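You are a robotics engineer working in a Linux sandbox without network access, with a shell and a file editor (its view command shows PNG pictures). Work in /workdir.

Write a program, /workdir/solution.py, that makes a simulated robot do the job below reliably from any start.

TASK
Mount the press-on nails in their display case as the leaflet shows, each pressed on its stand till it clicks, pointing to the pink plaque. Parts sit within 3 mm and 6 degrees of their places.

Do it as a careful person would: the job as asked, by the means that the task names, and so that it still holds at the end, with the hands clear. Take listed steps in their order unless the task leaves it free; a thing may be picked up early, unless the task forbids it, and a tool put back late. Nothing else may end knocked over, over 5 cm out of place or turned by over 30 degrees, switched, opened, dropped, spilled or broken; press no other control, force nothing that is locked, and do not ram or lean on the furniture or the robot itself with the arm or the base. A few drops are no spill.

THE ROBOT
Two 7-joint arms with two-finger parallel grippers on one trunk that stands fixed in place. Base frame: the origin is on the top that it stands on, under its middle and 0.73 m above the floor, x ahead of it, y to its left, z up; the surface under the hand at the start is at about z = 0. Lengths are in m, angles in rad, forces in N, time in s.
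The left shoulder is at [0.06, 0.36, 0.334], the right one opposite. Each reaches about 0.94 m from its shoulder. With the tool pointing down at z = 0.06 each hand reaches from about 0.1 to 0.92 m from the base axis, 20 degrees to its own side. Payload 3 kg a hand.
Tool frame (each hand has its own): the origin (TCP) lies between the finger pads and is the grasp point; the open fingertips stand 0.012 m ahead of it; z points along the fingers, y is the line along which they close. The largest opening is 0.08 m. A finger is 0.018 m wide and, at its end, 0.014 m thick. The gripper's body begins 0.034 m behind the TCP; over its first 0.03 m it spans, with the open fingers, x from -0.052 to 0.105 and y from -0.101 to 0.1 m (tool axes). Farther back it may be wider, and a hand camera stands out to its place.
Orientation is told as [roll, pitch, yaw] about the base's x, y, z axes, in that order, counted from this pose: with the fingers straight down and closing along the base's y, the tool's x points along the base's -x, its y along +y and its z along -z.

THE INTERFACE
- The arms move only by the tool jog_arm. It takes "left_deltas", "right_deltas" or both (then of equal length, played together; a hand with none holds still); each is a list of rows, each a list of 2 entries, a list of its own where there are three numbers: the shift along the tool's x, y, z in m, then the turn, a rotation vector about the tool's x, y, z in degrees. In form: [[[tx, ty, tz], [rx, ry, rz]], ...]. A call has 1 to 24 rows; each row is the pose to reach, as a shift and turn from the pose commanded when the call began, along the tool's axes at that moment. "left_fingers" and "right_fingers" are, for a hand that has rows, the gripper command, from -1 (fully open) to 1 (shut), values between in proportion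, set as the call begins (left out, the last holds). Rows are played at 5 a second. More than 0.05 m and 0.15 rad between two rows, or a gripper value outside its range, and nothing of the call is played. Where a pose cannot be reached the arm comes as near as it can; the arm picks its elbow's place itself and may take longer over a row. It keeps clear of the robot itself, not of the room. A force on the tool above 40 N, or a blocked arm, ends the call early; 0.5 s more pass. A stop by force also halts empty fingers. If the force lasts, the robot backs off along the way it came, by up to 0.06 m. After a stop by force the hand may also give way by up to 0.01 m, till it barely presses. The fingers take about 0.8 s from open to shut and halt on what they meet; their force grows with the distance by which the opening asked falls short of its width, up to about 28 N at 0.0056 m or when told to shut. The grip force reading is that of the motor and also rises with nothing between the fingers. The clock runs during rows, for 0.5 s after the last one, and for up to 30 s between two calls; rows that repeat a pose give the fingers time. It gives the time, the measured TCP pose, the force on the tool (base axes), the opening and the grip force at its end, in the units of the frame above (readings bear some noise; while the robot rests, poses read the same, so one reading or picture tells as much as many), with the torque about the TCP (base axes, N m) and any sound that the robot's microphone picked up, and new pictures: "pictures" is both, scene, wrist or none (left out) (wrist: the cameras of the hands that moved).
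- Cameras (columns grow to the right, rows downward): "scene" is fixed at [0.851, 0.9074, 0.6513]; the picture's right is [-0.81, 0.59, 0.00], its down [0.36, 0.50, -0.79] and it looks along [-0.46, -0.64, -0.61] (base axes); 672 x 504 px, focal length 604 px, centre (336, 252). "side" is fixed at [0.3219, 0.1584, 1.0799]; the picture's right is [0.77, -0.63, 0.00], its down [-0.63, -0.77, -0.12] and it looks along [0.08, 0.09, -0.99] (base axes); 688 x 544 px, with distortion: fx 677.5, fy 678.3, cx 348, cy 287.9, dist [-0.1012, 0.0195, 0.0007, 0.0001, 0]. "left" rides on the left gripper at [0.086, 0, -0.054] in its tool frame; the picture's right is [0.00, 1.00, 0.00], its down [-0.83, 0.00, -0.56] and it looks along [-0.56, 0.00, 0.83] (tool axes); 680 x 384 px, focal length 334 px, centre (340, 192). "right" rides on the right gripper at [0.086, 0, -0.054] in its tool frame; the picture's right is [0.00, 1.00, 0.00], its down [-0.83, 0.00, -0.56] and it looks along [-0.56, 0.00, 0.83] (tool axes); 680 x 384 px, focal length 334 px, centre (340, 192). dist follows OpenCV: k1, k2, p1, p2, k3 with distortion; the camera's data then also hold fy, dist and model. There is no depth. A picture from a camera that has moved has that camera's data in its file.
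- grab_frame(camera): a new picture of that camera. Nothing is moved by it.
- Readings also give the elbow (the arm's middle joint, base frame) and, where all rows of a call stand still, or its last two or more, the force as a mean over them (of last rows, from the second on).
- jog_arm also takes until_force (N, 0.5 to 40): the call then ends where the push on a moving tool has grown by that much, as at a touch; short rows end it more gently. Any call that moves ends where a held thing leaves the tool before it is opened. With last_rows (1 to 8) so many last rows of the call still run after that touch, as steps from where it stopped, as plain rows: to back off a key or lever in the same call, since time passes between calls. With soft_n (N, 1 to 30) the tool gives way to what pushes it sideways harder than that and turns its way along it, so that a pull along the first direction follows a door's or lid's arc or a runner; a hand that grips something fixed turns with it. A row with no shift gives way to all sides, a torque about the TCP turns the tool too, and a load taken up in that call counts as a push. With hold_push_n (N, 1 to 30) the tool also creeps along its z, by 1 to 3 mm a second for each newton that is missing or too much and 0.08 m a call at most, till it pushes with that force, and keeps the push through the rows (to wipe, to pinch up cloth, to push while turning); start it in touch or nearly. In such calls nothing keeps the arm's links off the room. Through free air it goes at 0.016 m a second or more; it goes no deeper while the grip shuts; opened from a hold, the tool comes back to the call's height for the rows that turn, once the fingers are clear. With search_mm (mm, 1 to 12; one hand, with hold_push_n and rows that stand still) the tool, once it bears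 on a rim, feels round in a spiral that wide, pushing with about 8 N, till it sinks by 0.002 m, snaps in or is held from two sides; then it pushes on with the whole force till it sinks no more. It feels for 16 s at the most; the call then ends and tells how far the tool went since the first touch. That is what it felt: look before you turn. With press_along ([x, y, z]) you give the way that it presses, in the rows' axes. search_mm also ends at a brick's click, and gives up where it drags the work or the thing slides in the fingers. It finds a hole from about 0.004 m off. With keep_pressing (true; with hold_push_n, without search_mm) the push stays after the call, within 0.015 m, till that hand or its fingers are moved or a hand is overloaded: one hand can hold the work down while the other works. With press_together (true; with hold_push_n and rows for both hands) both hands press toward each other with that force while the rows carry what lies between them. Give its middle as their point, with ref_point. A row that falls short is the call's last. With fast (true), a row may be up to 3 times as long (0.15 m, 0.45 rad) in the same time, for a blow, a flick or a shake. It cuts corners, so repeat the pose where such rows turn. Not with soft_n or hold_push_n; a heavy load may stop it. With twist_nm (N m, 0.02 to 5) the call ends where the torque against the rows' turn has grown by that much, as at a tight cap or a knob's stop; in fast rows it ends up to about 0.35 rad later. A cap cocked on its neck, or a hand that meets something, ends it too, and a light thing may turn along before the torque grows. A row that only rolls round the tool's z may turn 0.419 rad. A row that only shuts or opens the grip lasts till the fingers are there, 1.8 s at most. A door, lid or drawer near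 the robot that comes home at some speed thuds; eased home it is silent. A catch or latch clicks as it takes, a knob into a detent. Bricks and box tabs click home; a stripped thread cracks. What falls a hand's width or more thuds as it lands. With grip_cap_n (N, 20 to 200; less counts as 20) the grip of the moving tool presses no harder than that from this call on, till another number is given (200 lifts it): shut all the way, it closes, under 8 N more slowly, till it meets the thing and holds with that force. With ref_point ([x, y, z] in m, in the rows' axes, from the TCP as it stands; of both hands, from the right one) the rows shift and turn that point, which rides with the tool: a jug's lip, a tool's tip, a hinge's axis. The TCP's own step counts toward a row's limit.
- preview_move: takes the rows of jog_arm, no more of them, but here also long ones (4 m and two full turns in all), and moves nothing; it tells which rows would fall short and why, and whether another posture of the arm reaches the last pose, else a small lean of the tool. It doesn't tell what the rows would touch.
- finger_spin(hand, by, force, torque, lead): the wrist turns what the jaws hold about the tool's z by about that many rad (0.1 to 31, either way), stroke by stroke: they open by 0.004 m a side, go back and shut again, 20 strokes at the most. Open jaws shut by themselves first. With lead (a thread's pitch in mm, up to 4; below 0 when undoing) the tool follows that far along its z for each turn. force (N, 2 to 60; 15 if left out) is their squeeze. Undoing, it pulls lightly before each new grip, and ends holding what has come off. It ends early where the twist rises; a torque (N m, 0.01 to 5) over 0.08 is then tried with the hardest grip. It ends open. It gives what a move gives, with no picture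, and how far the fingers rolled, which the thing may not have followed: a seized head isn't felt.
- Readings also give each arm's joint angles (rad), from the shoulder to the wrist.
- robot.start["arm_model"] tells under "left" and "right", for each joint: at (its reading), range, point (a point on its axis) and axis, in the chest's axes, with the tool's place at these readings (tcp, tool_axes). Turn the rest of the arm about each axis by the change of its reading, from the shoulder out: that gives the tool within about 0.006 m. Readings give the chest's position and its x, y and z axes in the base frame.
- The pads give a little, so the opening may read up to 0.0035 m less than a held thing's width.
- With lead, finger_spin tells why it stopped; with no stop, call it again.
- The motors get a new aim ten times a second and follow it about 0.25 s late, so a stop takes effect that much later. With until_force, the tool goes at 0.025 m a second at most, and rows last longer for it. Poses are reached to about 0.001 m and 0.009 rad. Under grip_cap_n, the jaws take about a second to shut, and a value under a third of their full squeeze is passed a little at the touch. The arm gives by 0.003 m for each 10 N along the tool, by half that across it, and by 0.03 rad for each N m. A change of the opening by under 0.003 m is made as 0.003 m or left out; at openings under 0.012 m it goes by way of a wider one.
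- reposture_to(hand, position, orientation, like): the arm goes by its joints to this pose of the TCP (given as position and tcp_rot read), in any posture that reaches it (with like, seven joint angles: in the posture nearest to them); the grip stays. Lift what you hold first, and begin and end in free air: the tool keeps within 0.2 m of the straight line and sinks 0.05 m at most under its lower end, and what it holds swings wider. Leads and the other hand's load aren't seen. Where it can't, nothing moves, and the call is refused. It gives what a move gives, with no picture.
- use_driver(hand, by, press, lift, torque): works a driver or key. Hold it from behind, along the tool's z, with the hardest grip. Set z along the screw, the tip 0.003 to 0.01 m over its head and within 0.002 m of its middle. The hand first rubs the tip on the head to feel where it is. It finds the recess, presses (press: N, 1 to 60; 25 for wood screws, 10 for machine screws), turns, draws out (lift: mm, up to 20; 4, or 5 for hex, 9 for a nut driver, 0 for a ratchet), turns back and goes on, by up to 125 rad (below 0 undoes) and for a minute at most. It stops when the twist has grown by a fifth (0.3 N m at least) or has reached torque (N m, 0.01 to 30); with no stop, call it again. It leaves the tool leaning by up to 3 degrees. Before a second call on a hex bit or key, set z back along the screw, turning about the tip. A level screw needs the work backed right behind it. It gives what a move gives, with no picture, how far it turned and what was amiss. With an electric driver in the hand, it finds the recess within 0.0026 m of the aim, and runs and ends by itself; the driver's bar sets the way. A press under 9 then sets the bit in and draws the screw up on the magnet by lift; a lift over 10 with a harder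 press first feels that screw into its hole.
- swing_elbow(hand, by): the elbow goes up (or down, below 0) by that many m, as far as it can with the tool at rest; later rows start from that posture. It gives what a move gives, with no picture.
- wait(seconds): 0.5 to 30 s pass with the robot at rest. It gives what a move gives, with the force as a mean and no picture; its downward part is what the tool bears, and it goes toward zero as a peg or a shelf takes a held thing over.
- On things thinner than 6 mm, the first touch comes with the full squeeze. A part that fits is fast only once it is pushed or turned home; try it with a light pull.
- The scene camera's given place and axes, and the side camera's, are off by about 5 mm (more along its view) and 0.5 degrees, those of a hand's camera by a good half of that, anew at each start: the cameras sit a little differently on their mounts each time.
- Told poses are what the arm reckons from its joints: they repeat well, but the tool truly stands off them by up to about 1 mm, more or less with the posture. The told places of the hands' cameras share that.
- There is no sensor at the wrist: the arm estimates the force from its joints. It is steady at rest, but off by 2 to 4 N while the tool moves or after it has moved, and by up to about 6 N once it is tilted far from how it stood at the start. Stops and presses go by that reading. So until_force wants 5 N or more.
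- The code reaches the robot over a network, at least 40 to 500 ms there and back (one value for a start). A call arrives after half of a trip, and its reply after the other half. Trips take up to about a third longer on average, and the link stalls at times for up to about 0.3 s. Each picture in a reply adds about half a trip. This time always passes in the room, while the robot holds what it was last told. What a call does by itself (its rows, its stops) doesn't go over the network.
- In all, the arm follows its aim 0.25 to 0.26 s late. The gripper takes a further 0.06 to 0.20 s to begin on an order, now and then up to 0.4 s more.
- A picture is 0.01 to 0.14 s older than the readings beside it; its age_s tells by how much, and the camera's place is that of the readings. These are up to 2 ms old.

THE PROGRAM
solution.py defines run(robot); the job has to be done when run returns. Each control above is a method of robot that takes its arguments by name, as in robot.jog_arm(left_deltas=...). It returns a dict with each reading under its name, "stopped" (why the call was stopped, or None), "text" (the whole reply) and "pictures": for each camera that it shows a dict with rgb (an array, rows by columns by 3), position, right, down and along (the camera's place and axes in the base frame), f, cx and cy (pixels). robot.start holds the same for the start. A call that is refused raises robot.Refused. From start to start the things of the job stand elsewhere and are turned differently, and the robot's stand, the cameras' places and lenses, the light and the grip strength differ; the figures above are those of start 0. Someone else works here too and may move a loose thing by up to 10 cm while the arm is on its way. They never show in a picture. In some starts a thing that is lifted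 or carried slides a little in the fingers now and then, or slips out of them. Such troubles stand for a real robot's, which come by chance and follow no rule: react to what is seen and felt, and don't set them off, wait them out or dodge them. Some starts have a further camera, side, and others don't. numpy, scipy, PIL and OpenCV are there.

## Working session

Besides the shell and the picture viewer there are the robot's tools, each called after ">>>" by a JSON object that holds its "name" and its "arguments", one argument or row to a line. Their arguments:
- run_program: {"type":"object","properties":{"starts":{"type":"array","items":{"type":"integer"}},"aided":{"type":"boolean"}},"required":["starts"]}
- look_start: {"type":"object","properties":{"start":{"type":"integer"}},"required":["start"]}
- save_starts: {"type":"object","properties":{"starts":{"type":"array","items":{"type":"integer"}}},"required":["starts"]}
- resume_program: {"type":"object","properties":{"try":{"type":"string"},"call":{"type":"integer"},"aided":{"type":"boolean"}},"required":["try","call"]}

Start 0 reads:
time: 0.0
left_position: [0.4686, 0.4883, 0.351]
left_tcp_rot: [0.0, 0.001, -0.002]
left_wrist_force: [0.0, 0.0, 0.0]
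left_torque: [0.0, 0.0, 0.0]
left_width: 0.0799
left_grasp_force: 0.0
left_joint angles: [-0.3, -0.375, -0.003, 2.417, -0.003, 1.103, -0.304]
left_elbow: [0.0219, 0.3489, 0.6581]
right_position: [0.5518, 0.0947, 0.3094]
right_tcp_rot: [0.0, 0.0, 0.0]
right_wrist_force: [0.0, 0.0, 0.0]
right_torque: [0.0, 0.0, 0.0]
right_width: 0.0799
right_grasp_force: 0.1
right_joint angles: [0.675, 0.393, 0.084, 1.592, -0.035, 1.159, 0.768]
right_elbow: [0.209, -0.2308, 0.594]
chest position: [-0.0001, 0.0001, 0.3341]
chest axes: [[1.0, 0.0, 0.0], [0.0, 1.0, 0.0], [0.0, 0.0, 1.0]]
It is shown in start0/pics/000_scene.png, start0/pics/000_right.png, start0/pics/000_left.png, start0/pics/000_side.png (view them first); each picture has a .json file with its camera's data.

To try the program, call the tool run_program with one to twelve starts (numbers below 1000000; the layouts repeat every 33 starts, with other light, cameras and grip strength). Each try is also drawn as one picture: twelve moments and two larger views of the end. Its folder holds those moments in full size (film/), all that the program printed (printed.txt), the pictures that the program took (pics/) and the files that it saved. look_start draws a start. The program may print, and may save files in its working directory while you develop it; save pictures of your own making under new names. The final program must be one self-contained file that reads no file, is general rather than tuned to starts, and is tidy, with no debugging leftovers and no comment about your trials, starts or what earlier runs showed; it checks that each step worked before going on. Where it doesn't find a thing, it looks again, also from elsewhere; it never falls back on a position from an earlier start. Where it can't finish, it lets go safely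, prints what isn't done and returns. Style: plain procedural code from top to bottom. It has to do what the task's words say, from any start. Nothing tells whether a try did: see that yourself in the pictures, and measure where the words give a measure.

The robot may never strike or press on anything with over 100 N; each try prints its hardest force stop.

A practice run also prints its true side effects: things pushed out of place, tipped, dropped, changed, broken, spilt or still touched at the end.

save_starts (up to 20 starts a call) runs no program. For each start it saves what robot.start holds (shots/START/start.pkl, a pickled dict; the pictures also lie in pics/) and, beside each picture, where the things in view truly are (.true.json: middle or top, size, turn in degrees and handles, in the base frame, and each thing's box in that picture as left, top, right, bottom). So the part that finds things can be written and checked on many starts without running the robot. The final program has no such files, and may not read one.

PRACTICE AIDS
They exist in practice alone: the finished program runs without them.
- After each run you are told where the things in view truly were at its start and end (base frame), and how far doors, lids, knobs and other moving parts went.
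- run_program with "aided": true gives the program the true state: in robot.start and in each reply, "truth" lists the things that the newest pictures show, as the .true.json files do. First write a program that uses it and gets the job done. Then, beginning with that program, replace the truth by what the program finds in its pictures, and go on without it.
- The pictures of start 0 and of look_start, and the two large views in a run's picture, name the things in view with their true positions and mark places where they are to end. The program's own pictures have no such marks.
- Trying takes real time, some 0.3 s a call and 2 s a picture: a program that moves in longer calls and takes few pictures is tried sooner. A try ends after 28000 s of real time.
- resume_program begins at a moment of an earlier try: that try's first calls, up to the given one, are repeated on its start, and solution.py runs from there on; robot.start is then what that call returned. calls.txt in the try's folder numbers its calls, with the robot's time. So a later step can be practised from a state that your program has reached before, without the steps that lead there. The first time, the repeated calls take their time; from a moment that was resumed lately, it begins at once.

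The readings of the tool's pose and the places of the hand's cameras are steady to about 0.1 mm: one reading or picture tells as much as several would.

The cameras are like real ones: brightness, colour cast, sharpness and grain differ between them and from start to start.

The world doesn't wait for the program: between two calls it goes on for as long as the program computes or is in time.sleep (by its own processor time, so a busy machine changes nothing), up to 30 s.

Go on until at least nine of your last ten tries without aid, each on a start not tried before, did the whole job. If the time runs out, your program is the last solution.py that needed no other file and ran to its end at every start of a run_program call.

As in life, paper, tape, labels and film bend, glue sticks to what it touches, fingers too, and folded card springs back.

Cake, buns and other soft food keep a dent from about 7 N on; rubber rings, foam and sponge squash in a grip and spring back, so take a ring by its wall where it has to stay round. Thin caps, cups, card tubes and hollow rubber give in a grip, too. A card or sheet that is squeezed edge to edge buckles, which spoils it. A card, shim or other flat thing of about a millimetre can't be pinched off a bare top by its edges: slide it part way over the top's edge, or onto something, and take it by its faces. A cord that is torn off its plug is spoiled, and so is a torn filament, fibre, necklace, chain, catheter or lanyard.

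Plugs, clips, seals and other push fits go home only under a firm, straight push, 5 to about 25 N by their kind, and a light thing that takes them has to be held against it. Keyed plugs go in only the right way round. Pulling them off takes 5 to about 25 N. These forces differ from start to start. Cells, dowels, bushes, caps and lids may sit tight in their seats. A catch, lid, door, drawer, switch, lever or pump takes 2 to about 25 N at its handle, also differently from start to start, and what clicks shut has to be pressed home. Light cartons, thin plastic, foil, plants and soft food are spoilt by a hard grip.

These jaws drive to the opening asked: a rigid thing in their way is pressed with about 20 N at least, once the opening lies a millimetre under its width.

```bash
cd /workdir; ls -laR . | head -50; cat start0/pics/*.json
```

```text
.:
total 16
drwxr-xr-x  4 agent agent 4096 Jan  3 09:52 .
drwxr-xr-x 22 root  root  4096 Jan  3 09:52 ..
drwxr-xr-x  2 agent agent 4096 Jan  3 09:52 pics
drwxr-xr-x  3 agent agent 4096 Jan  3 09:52 start0

./pics:
total 8
drwxr-xr-x 2 agent agent 4096 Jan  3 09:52 .
drwxr-xr-x 4 agent agent 4096 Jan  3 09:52 ..

./start0:
total 12
drwxr-xr-x 3 agent agent 4096 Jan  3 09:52 .
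drwxr-xr-x 4 agent agent 4096 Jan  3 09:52 ..
drwxr-xr-x 2 agent agent 4096 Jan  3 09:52 pics

./start0/pics:
total 1664
drwxr-xr-x 2 agent agent   4096 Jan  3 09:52 .
drwxr-xr-x 3 agent agent   4096 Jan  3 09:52 ..
-rw-r--r-- 1 agent agent    190 Jan  1  1970 000_left.json
-rw-r--r-- 1 agent agent 315084 Jan  1  1970 000_left.png
-rw-r--r-- 1 agent agent    196 Jan  1  1970 000_right.json
-rw-r--r-- 1 agent agent 334684 Jan  1  1970 000_right.png
-rw-r--r-- 1 agent agent    196 Jan  1  1970 000_scene.json
-rw-r--r-- 1 agent agent 534498 Jan  1  1970 000_scene.png
-rw-r--r-- 1 agent agent    275 Jan  1  1970 000_side.json
-rw-r--r-- 1 agent agent 490996 Jan  1  1970 000_side.png
{"position": [0.3829, 0.4885, 0.4043], "right": [0.0008, 1.0, 0.0006], "down": [0.8285, -0.001, 0.56], "along": [0.56, 0.0001, -0.8285], "f": 333.5, "cx": 340.0, "cy": 192.0, "age_s": 0.083}{"position": [0.4642, 0.0946, 0.3631], "right": [-0.0013, 1.0, -0.0008], "down": [0.8274, 0.0016, 0.5615], "along": [0.5615, 0.0001, -0.8274], "f": 333.5, "cx": 340.0, "cy": 192.0, "age_s": 0.083}{"position": [0.851, 0.9074, 0.6513], "right": [-0.8099, 0.5865, 0.0], "down": [0.3587, 0.4954, -0.7911], "along": [-0.464, -0.6408, -0.6116], "f": 604.5, "cx": 336.0, "cy": 252.0, "age_s": 0.076}{"position": [0.3219, 0.1584, 1.0799], "right": [0.7731, -0.6343, 0.0], "down": [-0.6297, -0.7675, -0.1203], "along": [0.0763, 0.093, -0.9927], "f": 677.5, "cx": 348.0, "cy": 287.9, "fy": 678.3, "dist": [-0.1012, 0.0195, 0.0007, 0.0001, 0], "model": "radial", "age_s": 0.073}
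```

View /workdir/start0/pics/000_scene.png

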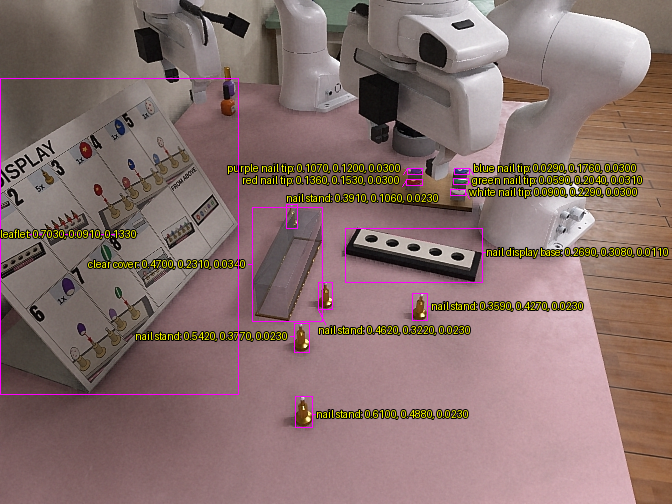

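View /workdir/start0/pics/000_right.png

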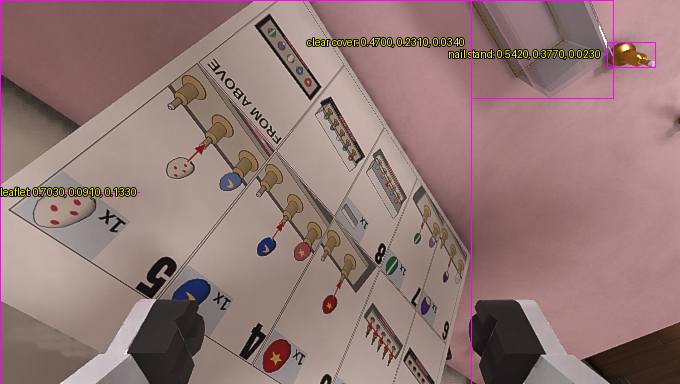

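View /workdir/start0/pics/000_left.png

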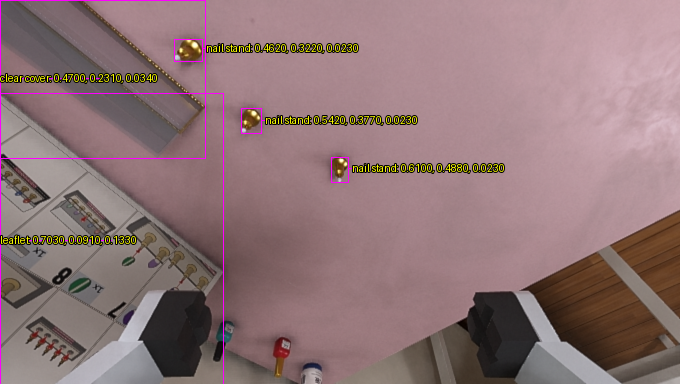

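View /workdir/start0/pics/000_side.png

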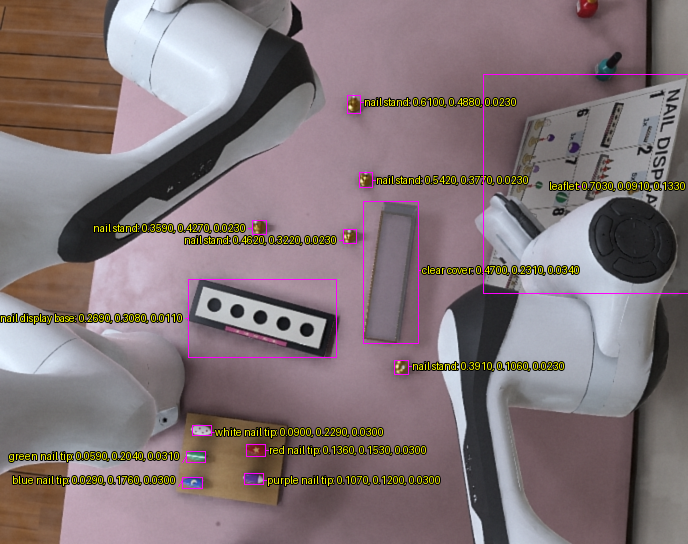

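>>> {"name": "save_starts", "arguments": {
  "starts": [0,1,2,3,4,5,6,7,8,9,10,11,12,13,14,15,16,17,18,19]
}}

```text
shots/0: start.pkl, pics/000_scene.true.json, pics/000_right.true.json, pics/000_left.true.json, pics/000_side.true.json
shots/1: start.pkl, pics/000_scene.true.json, pics/000_right.true.json, pics/000_left.true.json, pics/000_side.true.json
shots/2: start.pkl, pics/000_scene.true.json, pics/000_right.true.json, pics/000_left.true.json, pics/000_side.true.json
shots/3: start.pkl, pics/000_scene.true.json, pics/000_right.true.json, pics/000_left.true.json, pics/000_side.true.json
shots/4: start.pkl, pics/000_scene.true.json, pics/000_right.true.json, pics/000_left.true.json, pics/000_side.true.json
shots/5: start.pkl, pics/000_scene.true.json, pics/000_right.true.json, pics/000_left.true.json, pics/000_side.true.json
shots/6: start.pkl, pics/000_scene.true.json, pics/000_right.true.json, pics/000_left.true.json, pics/000_side.true.json
shots/7: start.pkl, pics/000_scene.true.json, pics/000_right.true.json, pics/000_left.true.json, pics/000_side.true.json
shots/8: start.pkl, pics/000_scene.true.json, pics/000_right.true.json, pics/000_left.true.json, pics/000_side.true.json
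shots/9: start.pkl, pics/000_scene.true.json, pics/000_right.true.json, pics/000_left.true.json, pics/000_side.true.json
shots/10: start.pkl, pics/000_scene.true.json, pics/000_right.true.json, pics/000_left.true.json, pics/000_side.true.json
shots/11: start.pkl, pics/000_scene.true.json, pics/000_right.true.json, pics/000_left.true.json, pics/000_side.true.json
shots/12: start.pkl, pics/000_scene.true.json, pics/000_right.true.json, pics/000_left.true.json, pics/000_side.true.json
shots/13: start.pkl, pics/000_scene.true.json, pics/000_right.true.json, pics/000_left.true.json, pics/000_side.true.json
shots/14: start.pkl, pics/000_scene.true.json, pics/000_right.true.json, pics/000_left.true.json, pics/000_side.true.json
shots/15: start.pkl, pics/000_scene.true.json, pics/000_right.true.json, pics/000_left.true.json, pics/000_side.true.json
shots/16: start.pkl, pics/000_scene.true.json, pics/000_right.true.json, pics/000_left.true.json, pics/000_side.true.json
shots/17: start.pkl, pics/000_scene.true.json, pics/000_right.true.json, pics/000_left.true.json, pics/000_side.true.json
shots/18: start.pkl, pics/000_scene.true.json, pics/000_right.true.json, pics/000_left.true.json, pics/000_side.true.json
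shots/19: start.pkl, pics/000_scene.true.json, pics/000_right.true.json, pics/000_left.true.json, pics/000_side.true.json
```

```bash
cd /workdir; nproc; free -g; python3 -c "import cv2, scipy, numpy; print(cv2.__version__, scipy.__version__, numpy.__version__)"; python3 --version; pip list 2>/dev/null
```

```text
2
               total        used        free      shared  buff/cache   available
Mem:               3           0           3           0           0           3
Swap:              0           0           0
4.12.0 1.16.1 2.3.5
Python 3.13.15
```

```bash
cd /workdir; ls shots/0 shots/0/pics; cat shots/0/pics/000_scene.true.json; echo; python3 -c "
import pickle
s=pickle.load(open('shots/0/start.pkl','rb'))
for k,v in s.items():
    if k!='pictures': print(k, v)
    else:
        for c,p in v.items(): print(c,{a:(b if a!='rgb' else b.shape) for a,b in p.items()})
"
```

```text
shots/0:
pics
start.pkl

shots/0/pics:
000_left.json
000_left.png
000_left.true.json
000_right.json
000_right.png
000_right.true.json
000_scene.json
000_scene.png
000_scene.true.json
000_side.json
000_side.png
000_side.true.json
{"time_s": 0.0, "things": [{"name": "nail display base", "centre": [0.269, 0.308, 0.011], "size": [0.226, 0.07, 0.021], "yaw": -54.0, "tilt": 0, "foot_top_z": [0.0, 0.021], "box": [345, 228, 482, 282]}, {"name": "nail stand", "centre": [0.462, 0.322, 0.023], "size": [0.022, 0.022, 0.046], "yaw": -122.0, "tilt": 0, "foot_top_z": [0.0, 0.046], "box": [318, 282, 332, 309]}, {"name": "nail stand", "centre": [0.359, 0.427, 0.023], "size": [0.022, 0.022, 0.046], "yaw": 34.0, "tilt": 0, "foot_top_z": [0.0, 0.046], "box": [412, 293, 427, 320]}, {"name": "nail stand", "centre": [0.542, 0.377, 0.023], "size": [0.022, 0.022, 0.046], "yaw": -155.0, "tilt": 0, "foot_top_z":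 [0.0, 0.046], "box": [294, 323, 309, 352]}, {"name": "nail stand", "centre": [0.61, 0.488, 0.023], "size": [0.022, 0.022, 0.046], "yaw": 155.0, "tilt": 0, "foot_top_z": [0.0, 0.046], "box": [295, 396, 312, 427]}, {"name": "nail stand", "centre": [0.391, 0.106, 0.023], "size": [0.022, 0.022, 0.046], "yaw": -98.0, "tilt": 0, "foot_top_z": [0.0, 0.046], "box": [286, 204, 297, 228]}, {"name": "clear cover", "centre": [0.47, 0.231, 0.034], "size": [0.21, 0.054, 0.068], "yaw": -138.0, "tilt": 0, "foot_top_z": [0.0, 0.068], "box": [252, 207, 322, 321]}, {"name": "red nail tip", "centre": [0.136, 0.153, 0.03], "size": [0.018, 0.028, 0.006], "yaw": -137.0, "tilt": 0, "foot_top_z": [0.027, 0.033], "box": [406, 179, 422, 185]}, {"name": "blue nail tip", "centre": [0.029, 0.176, 0.03], "size": [0.015, 0.028, 0.006], "yaw": -137.0, "tilt": 0, "foot_top_z": [0.027, 0.034], "box": [454, 168, 469, 174]}, {"name": "white nail tip", "centre": [0.09, 0.229, 0.03], "size": [0.016, 0.028, 0.006], "yaw": 43.0, "tilt": 0, "foot_top_z": [0.027, 0.034], "box": [450, 189, 465, 195]}, {"name": "purple nail tip", "centre": [0.107, 0.12, 0.03], "size": [0.015, 0.028, 0.006], "yaw": 43.0, "tilt": 0, "foot_top_z": [0.027, 0.034], "box": [407, 168, 422, 174]}, {"name": "green nail tip", "centre": [0.059, 0.204, 0.031], "size": [0.014, 0.028, 0.006], "yaw": -137.0, "tilt": 0, "foot_top_z": [0.027, 0.034], "box": [453, 178, 468, 184]}, {"name": "leaflet", "centre": [0.703, 0.091, 0.133], "size": [0.42, 0.193, 0.265], "yaw": -146.0, "tilt": 0, "foot_top_z": [0.0, 0.265], "box": [0, 78, 238, 394]}]}
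stopped None
text time: 0.0
left_position: [0.4686, 0.4883, 0.351]
left_tcp_rot: [0.0, 0.001, -0.002]
left_wrist_force: [0.0, 0.0, 0.0]
left_torque: [0.0, 0.0, 0.0]
left_width: 0.0799
left_grasp_force: 0.0
left_joint angles: [-0.3, -0.375, -0.003, 2.417, -0.003, 1.103, -0.304]
left_elbow: [0.0219, 0.3489, 0.6581]
right_position: [0.5518, 0.0947, 0.3094]
right_tcp_rot: [0.0, 0.0, 0.0]
right_wrist_force: [0.0, 0.0, 0.0]
right_torque: [0.0, 0.0, 0.0]
right_width: 0.0799
right_grasp_force: 0.1
right_joint angles: [0.675, 0.393, 0.084, 1.592, -0.035, 1.159, 0.768]
right_elbow: [0.209, -0.2308, 0.594]
chest position: [-0.0001, 0.0001, 0.3341]
chest axes: [[1.0, 0.0, 0.0], [0.0, 1.0, 0.0], [0.0, 0.0, 1.0]]
time 0.0
left_position [0.4686, 0.4883, 0.351]
left_tcp_rot [0.0, 0.001, -0.002]
left_wrist_force [0.0, 0.0, 0.0]
left_torque [0.0, 0.0, 0.0]
left_width 0.0799
left_grasp_force 0.0
left_joint angles [-0.3, -0.375, -0.003, 2.417, -0.003, 1.103, -0.304]
left_elbow [0.0219, 0.3489, 0.6581]
right_position [0.5518, 0.0947, 0.3094]
right_tcp_rot [0.0, 0.0, 0.0]
right_wrist_force [0.0, 0.0, 0.0]
right_torque [0.0, 0.0, 0.0]
right_width 0.0799
right_grasp_force 0.1
right_joint angles [0.675, 0.393, 0.084, 1.592, -0.035, 1.159, 0.768]
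right_elbow [0.209, -0.2308, 0.594]
chest position [-0.0001, 0.0001, 0.3341]
chest axes [[1.0, 0.0, 0.0], [0.0, 1.0, 0.0], [0.0, 0.0, 1.0]]
scene {'position': array([0.851 , 0.9074, 0.6513]), 'right': array([-0.8099,  0.5865,  0.    ]), 'down': array([ 0.3587,  0.4954, -0.7911]), 'along': array([-0.464 , -0.6408, -0.6116]), 'f': 604.5, 'cx': 336.0, 'cy': 252.0, 'age_s': 0.076, 'rgb': (504, 672, 3)}
right {'position': array([0.4642, 0.0946, 0.3631]), 'right': array([-1.3e-03,  1.0e+00, -8.0e-04]), 'down': array([0.8274, 0.0016, 0.5615]), 'along': array([ 5.615e-01,  1.000e-04, -8.274e-01]), 'f': 333.5, 'cx': 340.0, 'cy': 192.0, 'age_s': 0.083, 'rgb': (384, 680, 3)}
left {'position': array([0.3829, 0.4885, 0.4043]), 'right': array([8.e-04, 1.e+00, 6.e-04]), 'down': array([ 0.8285, -0.001 ,  0.56  ]), 'along': array([ 5.600e-01,  1.000e-04, -8.285e-01]), 'f': 333.5, 'cx': 340.0, 'cy': 192.0, 'age_s': 0.083, 'rgb': (384, 680, 3)}
side {'position': array([0.3219, 0.1584, 1.0799]), 'right': array([ 0.7731, -0.6343,  0.    ]), 'down': array([-0.6297, -0.7675, -0.1203]), 'along': array([ 0.0763,  0.093 , -0.9927]), 'f': 677.5, 'cx': 348.0, 'cy': 287.9, 'fy': 678.3, 'dist': array([-1.012e-01,  1.950e-02,  7.000e-04,  1.000e-04,  0.000e+00]), 'model': 'radial', 'age_s': 0.073, 'rgb': (544, 688, 3)}
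arm_model {'left': {'at': [-0.30002, -0.37612, -0.00314, 2.41641, -0.00262, 1.10235, -0.30386], 'range': [[-2.86234, 2.86234], [-1.72788, 1.72788], [-2.86234, 2.86234], [0.10472, 3.03687], [-2.86234, 2.86234], [-0.57596, 3.12414], [-3.64774, 2.07694]], 'point': [[0.06, 0.36, 0.0], [0.06, 0.36, 0.0], [-0.0509, 0.3257, 0.294], [0.0224, 0.3486, 0.3243], [0.3849, 0.4618, 0.2241], [0.3849, 0.4618, 0.2241], [0.4687, 0.4881, 0.1169]], 'axis': [[0.0, 0.0, -1.0], [-0.2956, 0.9553, 0.0], [0.3508, 0.1086, -0.9301], [-0.2984, 0.9545, -0.0011], [-0.8513, -0.2656, 0.4525], [-0.2972, 0.9548, 0.0012], [0.0015, -0.0008, 1.0]], 'slides': [False, False, False, False, False, False, False], 'tcp': [0.4686, 0.4881, 0.0169], 'tool_axes': [[-1.0, 0.0021, 0.0015], [0.0021, 1.0, 0.0008], [-0.0015, 0.0008, -1.0]]}, 'right': {'at': [0.67597, 0.39287, 0.0836, 1.59087, -0.03508, 1.15942, 0.76742], 'range': [[-2.86234, 2.86234], [-1.72788, 1.72788], [-2.86234, 2.86234], [0.10472, 3.03687], [-2.86234, 2.86234], [-0.57596, 3.12414], [-3.64774, 2.07694]], 'point': [[0.06, -0.36, 0.0], [0.06, -0.36, 0.0], [0.1544, -0.2843, 0.292], [0.2093, -0.2314, 0.2605], [0.4884, 0.0337, 0.1825], [0.4884, 0.0337, 0.1825], [0.5518, 0.0948, 0.0755]], 'axis': [[0.0, 0.0, 1.0], [-0.6256, 0.7801, 0.0], [0.2987, 0.2395, 0.9238], [-0.6836, 0.7291, 0.032], [0.6598, 0.6362, -0.4], [-0.6942, 0.7198, -0.0003], [0.0001, -0.0002, -1.0]], 'slides': [False, False, False, False, False, False, False], 'tcp': [0.5518, 0.0947, -0.0245], 'tool_axes': [[-1.0, 0.0, -0.0001], [0.0, 1.0, -0.0002], [0.0001, -0.0002, -1.0]]}}
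```

>>> {"name": "save_starts", "arguments": {
  "starts": [20,21,22,23,24,25,26,27,28,29,30,31,32]
}}

```text
shots/20: start.pkl, pics/000_scene.true.json, pics/000_right.true.json, pics/000_left.true.json, pics/000_side.true.json
shots/21: start.pkl, pics/000_scene.true.json, pics/000_right.true.json, pics/000_left.true.json, pics/000_side.true.json
shots/22: start.pkl, pics/000_scene.true.json, pics/000_right.true.json, pics/000_left.true.json, pics/000_side.true.json
shots/23: start.pkl, pics/000_scene.true.json, pics/000_right.true.json, pics/000_left.true.json, pics/000_side.true.json
shots/24: start.pkl, pics/000_scene.true.json, pics/000_right.true.json, pics/000_left.true.json, pics/000_side.true.json
shots/25: start.pkl, pics/000_scene.true.json, pics/000_right.true.json, pics/000_left.true.json, pics/000_side.true.json
shots/26: start.pkl, pics/000_scene.true.json, pics/000_right.true.json, pics/000_left.true.json, pics/000_side.true.json
shots/27: start.pkl, pics/000_scene.true.json, pics/000_right.true.json, pics/000_left.true.json, pics/000_side.true.json
shots/28: start.pkl, pics/000_scene.true.json, pics/000_right.true.json, pics/000_left.true.json, pics/000_side.true.json
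shots/29: start.pkl, pics/000_scene.true.json, pics/000_right.true.json, pics/000_left.true.json, pics/000_side.true.json
shots/30: start.pkl, pics/000_scene.true.json, pics/000_right.true.json, pics/000_left.true.json, pics/000_side.true.json
shots/31: start.pkl, pics/000_scene.true.json, pics/000_right.true.json, pics/000_left.true.json, pics/000_side.true.json
shots/32: start.pkl, pics/000_scene.true.json, pics/000_right.true.json, pics/000_left.true.json, pics/000_side.true.json
```

```bash
cd /workdir; mkdir -p dev; cat > dev/summ.py <<'E'
import pickle, json, glob, numpy as np, cv2
for s in range(33):
    st=pickle.load(open(f'shots/{s}/start.pkl','rb'))
    th={}
    for f in glob.glob(f'shots/{s}/pics/*.true.json'):
        for t in json.load(open(f))['things']:
            th[(t['name'],tuple(t['centre']))]=t
    print('==',s, list(st['pictures']), st['left_position'], st['right_position'], st['pictures']['scene']['position'])
    for k in sorted(th):
        t=th[k]; print('  ',t['name'],t['centre'],t['size'],t['yaw'],t['tilt'], {a:b for a,b in t.items() if a not in ('name','centre','size','yaw','tilt','foot_top_z','box')} or '')
E
python3 dev/summ.py | head -150
```

```text
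== 0 ['scene', 'right', 'left', 'side'] [0.4686, 0.4883, 0.351] [0.5518, 0.0947, 0.3094] [0.851  0.9074 0.6513]
   blue nail tip [0.029, 0.176, 0.03] [0.015, 0.028, 0.006] -137.0 0 
   clear cover [0.47, 0.231, 0.034] [0.21, 0.054, 0.068] -138.0 0 
   green nail tip [0.059, 0.204, 0.031] [0.014, 0.028, 0.006] -137.0 0 
   leaflet [0.703, 0.091, 0.133] [0.42, 0.193, 0.265] -146.0 0 
   nail display base [0.269, 0.308, 0.011] [0.226, 0.07, 0.021] -54.0 0 
   nail stand [0.359, 0.427, 0.023] [0.022, 0.022, 0.046] 34.0 0 
   nail stand [0.391, 0.106, 0.023] [0.022, 0.022, 0.046] -98.0 0 
   nail stand [0.462, 0.322, 0.023] [0.022, 0.022, 0.046] -122.0 0 
   nail stand [0.542, 0.377, 0.023] [0.022, 0.022, 0.046] -155.0 0 
   nail stand [0.61, 0.488, 0.023] [0.022, 0.022, 0.046] 155.0 0 
   purple nail tip [0.107, 0.12, 0.03] [0.015, 0.028, 0.006] 43.0 0 
   red nail tip [0.136, 0.153, 0.03] [0.018, 0.028, 0.006] -137.0 0 
   white nail tip [0.09, 0.229, 0.03] [0.016, 0.028, 0.006] 43.0 0 
== 1 ['scene', 'right', 'left', 'side'] [0.3869, 0.5722, 0.3071] [0.5532, 0.0868, 0.3074] [0.767  1.1492 0.952 ]
   blue nail tip [0.192, 0.08, 0.03] [0.015, 0.028, 0.006] -124.0 0 
   clear cover [0.403, 0.217, 0.034] [0.21, 0.054, 0.068] 45.0 0 
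   green nail tip [0.215, 0.113, 0.031] [0.014, 0.028, 0.006] -124.0 0 
   leaflet [0.594, -0.018, 0.133] [0.42, 0.193, 0.265] -136.0 0 
   nail display base [0.343, 0.293, 0.011] [0.226, 0.07, 0.021] -135.0 0 
   nail drying block [0.258, 0.084, 0.016] [0.124, 0.16, 0.032] -124.0 0 
   nail stand [0.32, 0.375, 0.023] [0.022, 0.022, 0.046] 130.0 0 
   nail stand [0.436, 0.111, 0.023] [0.022, 0.022, 0.046] -7.0 0 
   nail stand [0.454, 0.512, 0.023] [0.022, 0.022, 0.046] -73.0 0 
   nail stand [0.569, 0.359, 0.023] [0.022, 0.022, 0.046] 43.0 0 
   nail stand [0.592, 0.489, 0.023] [0.022, 0.022, 0.046] -49.0 0 
   purple nail tip [0.28, 0.042, 0.03] [0.015, 0.028, 0.006] 56.0 0 
   red nail tip [0.302, 0.08, 0.03] [0.018, 0.028, 0.006] -124.0 0 
   white nail tip [0.241, 0.144, 0.03] [0.016, 0.028, 0.006] 56.0 0 
== 2 ['scene', 'right', 'left', 'side'] [0.5523, -0.0924, 0.2852] [0.3666, -0.4681, 0.3306] [ 0.8619 -0.6053  0.6855]
   blue nail tip [0.373, -0.446, 0.03] [0.015, 0.028, 0.006] -45.0 0 
   clear cover [0.387, -0.061, 0.034] [0.21, 0.054, 0.068] -64.0 0 
   green nail tip [0.345, -0.418, 0.031] [0.014, 0.028, 0.006] -45.0 0 
   leaflet [0.566, 0.097, 0.133] [0.42, 0.193, 0.265] -50.0 0 
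   nail display base [0.22, -0.239, 0.011] [0.226, 0.07, 0.021] 171.0 0 
   nail drying block [0.381, -0.381, 0.016] [0.124, 0.16, 0.032] -45.0 0 
   nail stand [0.025, -0.202, 0.023] [0.022, 0.022, 0.046] -105.0 0 
   nail stand [0.097, -0.132, 0.023] [0.022, 0.022, 0.046] -11.0 0 
   nail stand [0.218, 0.028, 0.023] [0.022, 0.022, 0.046] -59.0 0 
   nail stand [0.246, -0.047, 0.023] [0.022, 0.022, 0.046] -117.0 0 
   nail stand [0.323, -0.148, 0.023] [0.022, 0.022, 0.046] 166.0 0 
   purple nail tip [0.426, -0.367, 0.03] [0.015, 0.028, 0.006] 135.0 0 
   red nail tip [0.393, -0.338, 0.03] [0.018, 0.028, 0.006] -45.0 0 
   white nail tip [0.319, -0.387, 0.03] [0.016, 0.028, 0.006] 135.0 0 
== 3 ['scene', 'right', 'left', 'side'] [0.342, 0.4375, 0.2786] [0.5561, 0.0594, 0.337] [0.6601 0.9267 0.6789]
   blue nail tip [0.167, -0.014, 0.03] [0.015, 0.028, 0.006] -151.0 0 
   clear cover [0.265, 0.145, 0.034] [0.21, 0.054, 0.068] 146.0 0 
   green nail tip [0.202, 0.005, 0.031] [0.014, 0.028, 0.006] -151.0 0 
   leaflet [0.649, 0.005, 0.133] [0.42, 0.193, 0.265] -136.0 0 
   nail display base [0.263, 0.443, 0.011] [0.226, 0.07, 0.021] 43.0 0 
   nail stand [0.42, -0.014, 0.023] [0.022, 0.022, 0.046] 147.0 0 
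   nail stand [0.48, 0.279, 0.023] [0.022, 0.022, 0.046] 24.0 0 
   nail stand [0.537, 0.266, 0.023] [0.022, 0.022, 0.046] -172.0 0 
   nail stand [0.586, 0.389, 0.023] [0.022, 0.022, 0.046] -71.0 0 
   nail stand [0.625, 0.204, 0.023] [0.022, 0.022, 0.046] 169.0 0 
   purple nail tip [0.228, -0.087, 0.03] [0.015, 0.028, 0.006] 29.0 0 
   red nail tip [0.265, -0.063, 0.03] [0.018, 0.028, 0.006] -151.0 0 
   white nail tip [0.239, 0.021, 0.03] [0.016, 0.028, 0.006] 29.0 0 
== 4 ['scene', 'right', 'left', 'side'] [0.4469, 0.5012, 0.3376] [0.5524, 0.0925, 0.3506] [1.2349 0.7576 0.922 ]
   blue nail tip [0.04, 0.145, 0.03] [0.015, 0.028, 0.006] -103.0 0 
   clear cover [0.538, 0.247, 0.034] [0.21, 0.054, 0.068] 25.0 0 
   green nail tip [0.049, 0.184, 0.031] [0.014, 0.028, 0.006] -103.0 0 
   leaflet [0.696, 0.098, 0.133] [0.42, 0.193, 0.265] -139.0 0 
   nail display base [0.256, 0.371, 0.011] [0.226, 0.07, 0.021] -159.0 0 
   nail stand [0.374, 0.538, 0.023] [0.022, 0.022, 0.046] 99.0 0 
   nail stand [0.397, 0.274, 0.023] [0.022, 0.022, 0.046] -176.0 0 
   nail stand [0.448, 0.463, 0.023] [0.022, 0.022, 0.046] 168.0 0 
   nail stand [0.466, 0.353, 0.023] [0.022, 0.022, 0.046] -157.0 0 
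   nail stand [0.59, 0.503, 0.023] [0.022, 0.022, 0.046] 64.0 0 
   purple nail tip [0.135, 0.141, 0.03] [0.015, 0.028, 0.006] 77.0 0 
   red nail tip [0.141, 0.185, 0.03] [0.018, 0.028, 0.006] -103.0 0 
   white nail tip [0.061, 0.222, 0.03] [0.016, 0.028, 0.006] 77.0 0 
== 5 ['scene', 'right', 'left', 'side'] [0.3677, 0.5155, 0.3058] [0.5791, 0.0481, 0.3067] [-0.7878 -0.4169  1.0774]
   blue nail tip [0.101, 0.11, 0.03] [0.015, 0.028, 0.006] -155.0 0 
   clear cover [0.47, 0.208, 0.034] [0.21, 0.054, 0.068] 179.0 0 
   green nail tip [0.137, 0.127, 0.031] [0.014, 0.028, 0.006] -155.0 0 
   leaflet [0.655, -0.022, 0.133] [0.42, 0.193, 0.265] -125.0 0 
   nail display base [0.29, 0.327, 0.011] [0.226, 0.07, 0.021] 79.0 0 
   nail stand [0.479, 0.4, 0.023] [0.022, 0.022, 0.046] -66.0 0 
   nail stand [0.51, 0.464, 0.023] [0.022, 0.022, 0.046] -155.0 0 
   nail stand [0.556, 0.316, 0.023] [0.022, 0.022, 0.046] -55.0 0 
   nail stand [0.626, 0.382, 0.023] [0.022, 0.022, 0.046] -57.0 0 
   nail stand [0.63, 0.248, 0.023] [0.022, 0.022, 0.046] 124.0 0 
   purple nail tip [0.157, 0.033, 0.03] [0.015, 0.028, 0.006] 25.0 0 
   red nail tip [0.195, 0.055, 0.03] [0.018, 0.028, 0.006] -155.0 0 
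   white nail tip [0.175, 0.141, 0.03] [0.016, 0.028, 0.006] 25.0 0 
== 6 ['scene', 'right', 'left', 'side'] [0.4596, 0.4903, 0.3054] [0.5505, 0.0035, 0.3056] [-0.1039 -0.2088  0.7096]
   blue nail tip [0.101, 0.126, 0.03] [0.015, 0.028, 0.006] -152.0 0 
   clear cover [0.442, 0.072, 0.034] [0.21, 0.054, 0.068] 72.0 0 
   green nail tip [0.136, 0.144, 0.031] [0.014, 0.028, 0.006] -152.0 0 
   leaflet [0.676, -0.018, 0.133] [0.42, 0.193, 0.265] -130.0 0 
   nail display base [0.305, 0.26, 0.011] [0.226, 0.07, 0.021] 169.0 0 
   nail stand [0.468, 0.329, 0.023] [0.022, 0.022, 0.046] -163.0 0 
   nail stand [0.511, 0.25, 0.023] [0.022, 0.022, 0.046] -122.0 0 
   nail stand [0.541, 0.522, 0.023] [0.022, 0.022, 0.046] 57.0 0 
   nail stand [0.55, 0.413, 0.023] [0.022, 0.022, 0.046] 163.0 0 
   nail stand [0.61, 0.282, 0.023] [0.022, 0.022, 0.046] 106.0 0 
   purple nail tip [0.16, 0.051, 0.03] [0.015, 0.028, 0.006] 28.0 0 
   red nail tip [0.197, 0.075, 0.03] [0.018, 0.028, 0.006] -152.0 0 
   white nail tip [0.173, 0.16, 0.03] [0.016, 0.028, 0.006] 28.0 0 
== 7 ['scene', 'right', 'left', 'side'] [0.4207, 0.4736, 0.3509] [0.5389, -0.0775, 0.3426] [-0.196  -0.1105  0.7735]
   blue nail tip [0.114, -0.047, 0.03] [0.015, 0.028, 0.006] -124.0 0 
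   clear cover [0.486, 0.208, 0.034] [0.21, 0.054, 0.068] -137.0 0 
   green nail tip [0.136, -0.014, 0.031] [0.014, 0.028, 0.006] -124.0 0 
   leaflet [0.627, -0.02, 0.133] [0.42, 0.193, 0.265] -134.0 0 
   nail display base [0.325, 0.171, 0.011] [0.226, 0.07, 0.021] -135.0 0 
   nail stand [0.238, 0.325, 0.023] [0.022, 0.022, 0.046] -152.0 0 
   nail stand [0.248, 0.221, 0.023] [0.022, 0.022, 0.046] 1.0 0 
   nail stand [0.273, 0.378, 0.023] [0.022, 0.022, 0.046] 35.0 0 
   nail stand [0.311, 0.024, 0.023] [0.022, 0.022, 0.046] 9.0 0 
   nail stand [0.449, 0.081, 0.023] [0.022, 0.022, 0.046] 114.0 0 
   purple nail tip [0.201, -0.085, 0.03] [0.015, 0.028, 0.006] 56.0 0 
   red nail tip [0.223, -0.046, 0.03] [0.018, 0.028, 0.006] -124.0 0 
   white nail tip [0.162, 0.017, 0.03] [0.016, 0.028, 0.006] 56.0 0 
== 8 ['scene', 'right', 'left', 'side'] [0.5745, -0.0863, 0.3351] [0.394, -0.5428, 0.2507] [-0.268   0.2859  1.0818]
   blue nail tip [0.563, -0.449, 0.03] [0.015, 0.028, 0.006] -36.0 0 
   clear cover [0.427, -0.158, 0.034] [0.21, 0.054, 0.068] -44.0 0 
   green nail tip [0.531, -0.425, 0.031] [0.014, 0.028, 0.006] -36.0 0 
   leaflet [0.588, 0.096, 0.133] [0.42, 0.193, 0.265] -42.0 0 
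   nail display base [0.36, -0.245, 0.011] [0.226, 0.07, 0.021] 134.0 0 
   nail drying block [0.561, -0.383, 0.016] [0.124, 0.16, 0.032] -36.0 0 
   nail stand [0.114, -0.247, 0.023] [0.022, 0.022, 0.046] 135.0 0 
   nail stand [0.182, -0.271, 0.023] [0.022, 0.022, 0.046] -33.0 0 
   nail stand [0.274, -0.302, 0.023] [0.022, 0.022, 0.046] 112.0 0 
   nail stand [0.34, -0.408, 0.023] [0.022, 0.022, 0.046] -157.0 0 
   nail stand [0.438, -0.08, 0.023] [0.022, 0.022, 0.046] -60.0 0 
   purple nail tip [0.603, -0.362, 0.03] [0.015, 0.028, 0.006] 144.0 0 
   red nail tip [0.565, -0.339, 0.03] [0.018, 0.028, 0.006] -36.0 0 
   white nail tip [0.5, -0.399, 0.03] [0.016, 0.028, 0.006] 144.0 0 
== 9 ['scene', 'right', 'left', 'side'] [0.5799, -0.1035, 0.3494] [0.6946, -0.3598, 0.2401] [ 0.338  -0.9846  0.715 ]
   blue nail tip [0.487, -0.434, 0.03] [0.015, 0.028, 0.006] -43.0 0 
   clear cover [0.153, -0.266, 0.034] [0.21, 0.054, 0.068] -56.0 0 
   green nail tip [0.458, -0.407, 0.031] [0.014, 0.028, 0.006] -43.0 0 
   leaflet [0.65, -0.076, 0.133] [0.42, 0.193, 0.265] -44.0 0 
   nail display base [0.325, -0.249, 0.011] [0.226, 0.07, 0.021] -44.0 0 
   nail drying block [0.494, -0.369, 0.016] [0.124, 0.16, 0.032] -43.0 0 
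   nail polish bottle [1.036, -0.301, 0.037] [0.03, 0.03, 0.074] -59.0 0 
   nail stand [0.079, -0.046, 0.023] [0.022, 0.022, 0.046] -63.0 0 
   nail stand [0.233, -0.089, 0.023] [0.022, 0.022, 0.046] 157.0 0 
   nail stand [0.293, -0.423, 0.023] [0.022, 0.022, 0.046] -162.0 0 
   nail stand [0.352, -0.106, 0.023] [0.022, 0.022, 0.046] 143.0 0 
   nail stand [0.384, -0.191, 0.023] [0.022, 0.022, 0.046] 81.0 0 
   purple nail tip [0.538, -0.353, 0.03] [0.015, 0.028, 0.006] 137.0 0 
   red nail tip [0.504, -0.326, 0.03] [0.018, 0.028, 0.006] -43.0 0 
   white nail tip [0.431, -0.377, 0.03] [0.016, 0.028, 0.006] 137.0 0 
== 10 ['scene', 'right', 'left', 'side'] [0.3812, 0.4096, 0.2458] [0.5862, 0.0971, 0.3318] [1.0235 0.4996 0.6934]
   blue nail tip [0.192, -0.043, 0.03] [0.015, 0.028, 0.006] -120.0 0 
   clear cover [0.63, 0.277, 0.034] [0.21, 0.054, 0.068] -132.0 0 
   green nail tip [0.212, -0.009, 0.031] [0.014, 0.028, 0.006] -120.0 0 
   leaflet [0.591, -0.036, 0.133] [0.42, 0.193, 0.265] -144.0 0 Traceback (most recent call last):
  File "/workdir/dev/summ.py", line 10, in <module>
    t=th[k]; print('  ',t['name'],t['centre'],t['size'],t['yaw'],t['tilt'], {a:b for a,b in t.items() if a not in ('name','centre','size','yaw','tilt','foot_top_z','box')} or '')
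             ~~~~~^^^^^^^^^^^^^^^^^^^^^^^^^^^^^^^^^^^^^^^^^^^^^^^^^^^^^^^^^^^^^^^^^^^^^^^^^^^^^^^^^^^^^^^^^^^^^^^^^^^^^^^^^^^^^^^^^^^^^^^^^^^^^^^^^^^^^^^^^^^^^^^^^^^^^^^^^^^^^^^^
BrokenPipeError: [Errno 32] Broken pipe
```

```bash
cd /workdir; cat > dev/mont.py <<'E'
import pickle, numpy as np, cv2
for g in range(0,33,6):
    ims=[]
    for s in range(g,min(g+6,33)):
        st=pickle.load(open(f'shots/{s}/start.pkl','rb'))
        im=cv2.resize(st['pictures']['scene']['rgb'][:,:,::-1].copy(),(672,504))
        cv2.putText(im,str(s),(10,30),0,1,(0,255,255),2)
        ims.append(im)
    while len(ims)<6: ims.append(ims[0]*0)
    cv2.imwrite(f'dev/m{g}.png',np.vstack([np.hstack(ims[:3]),np.hstack(ims[3:])]))
E
python3 dev/mont.py
```

```text
(no output)
```

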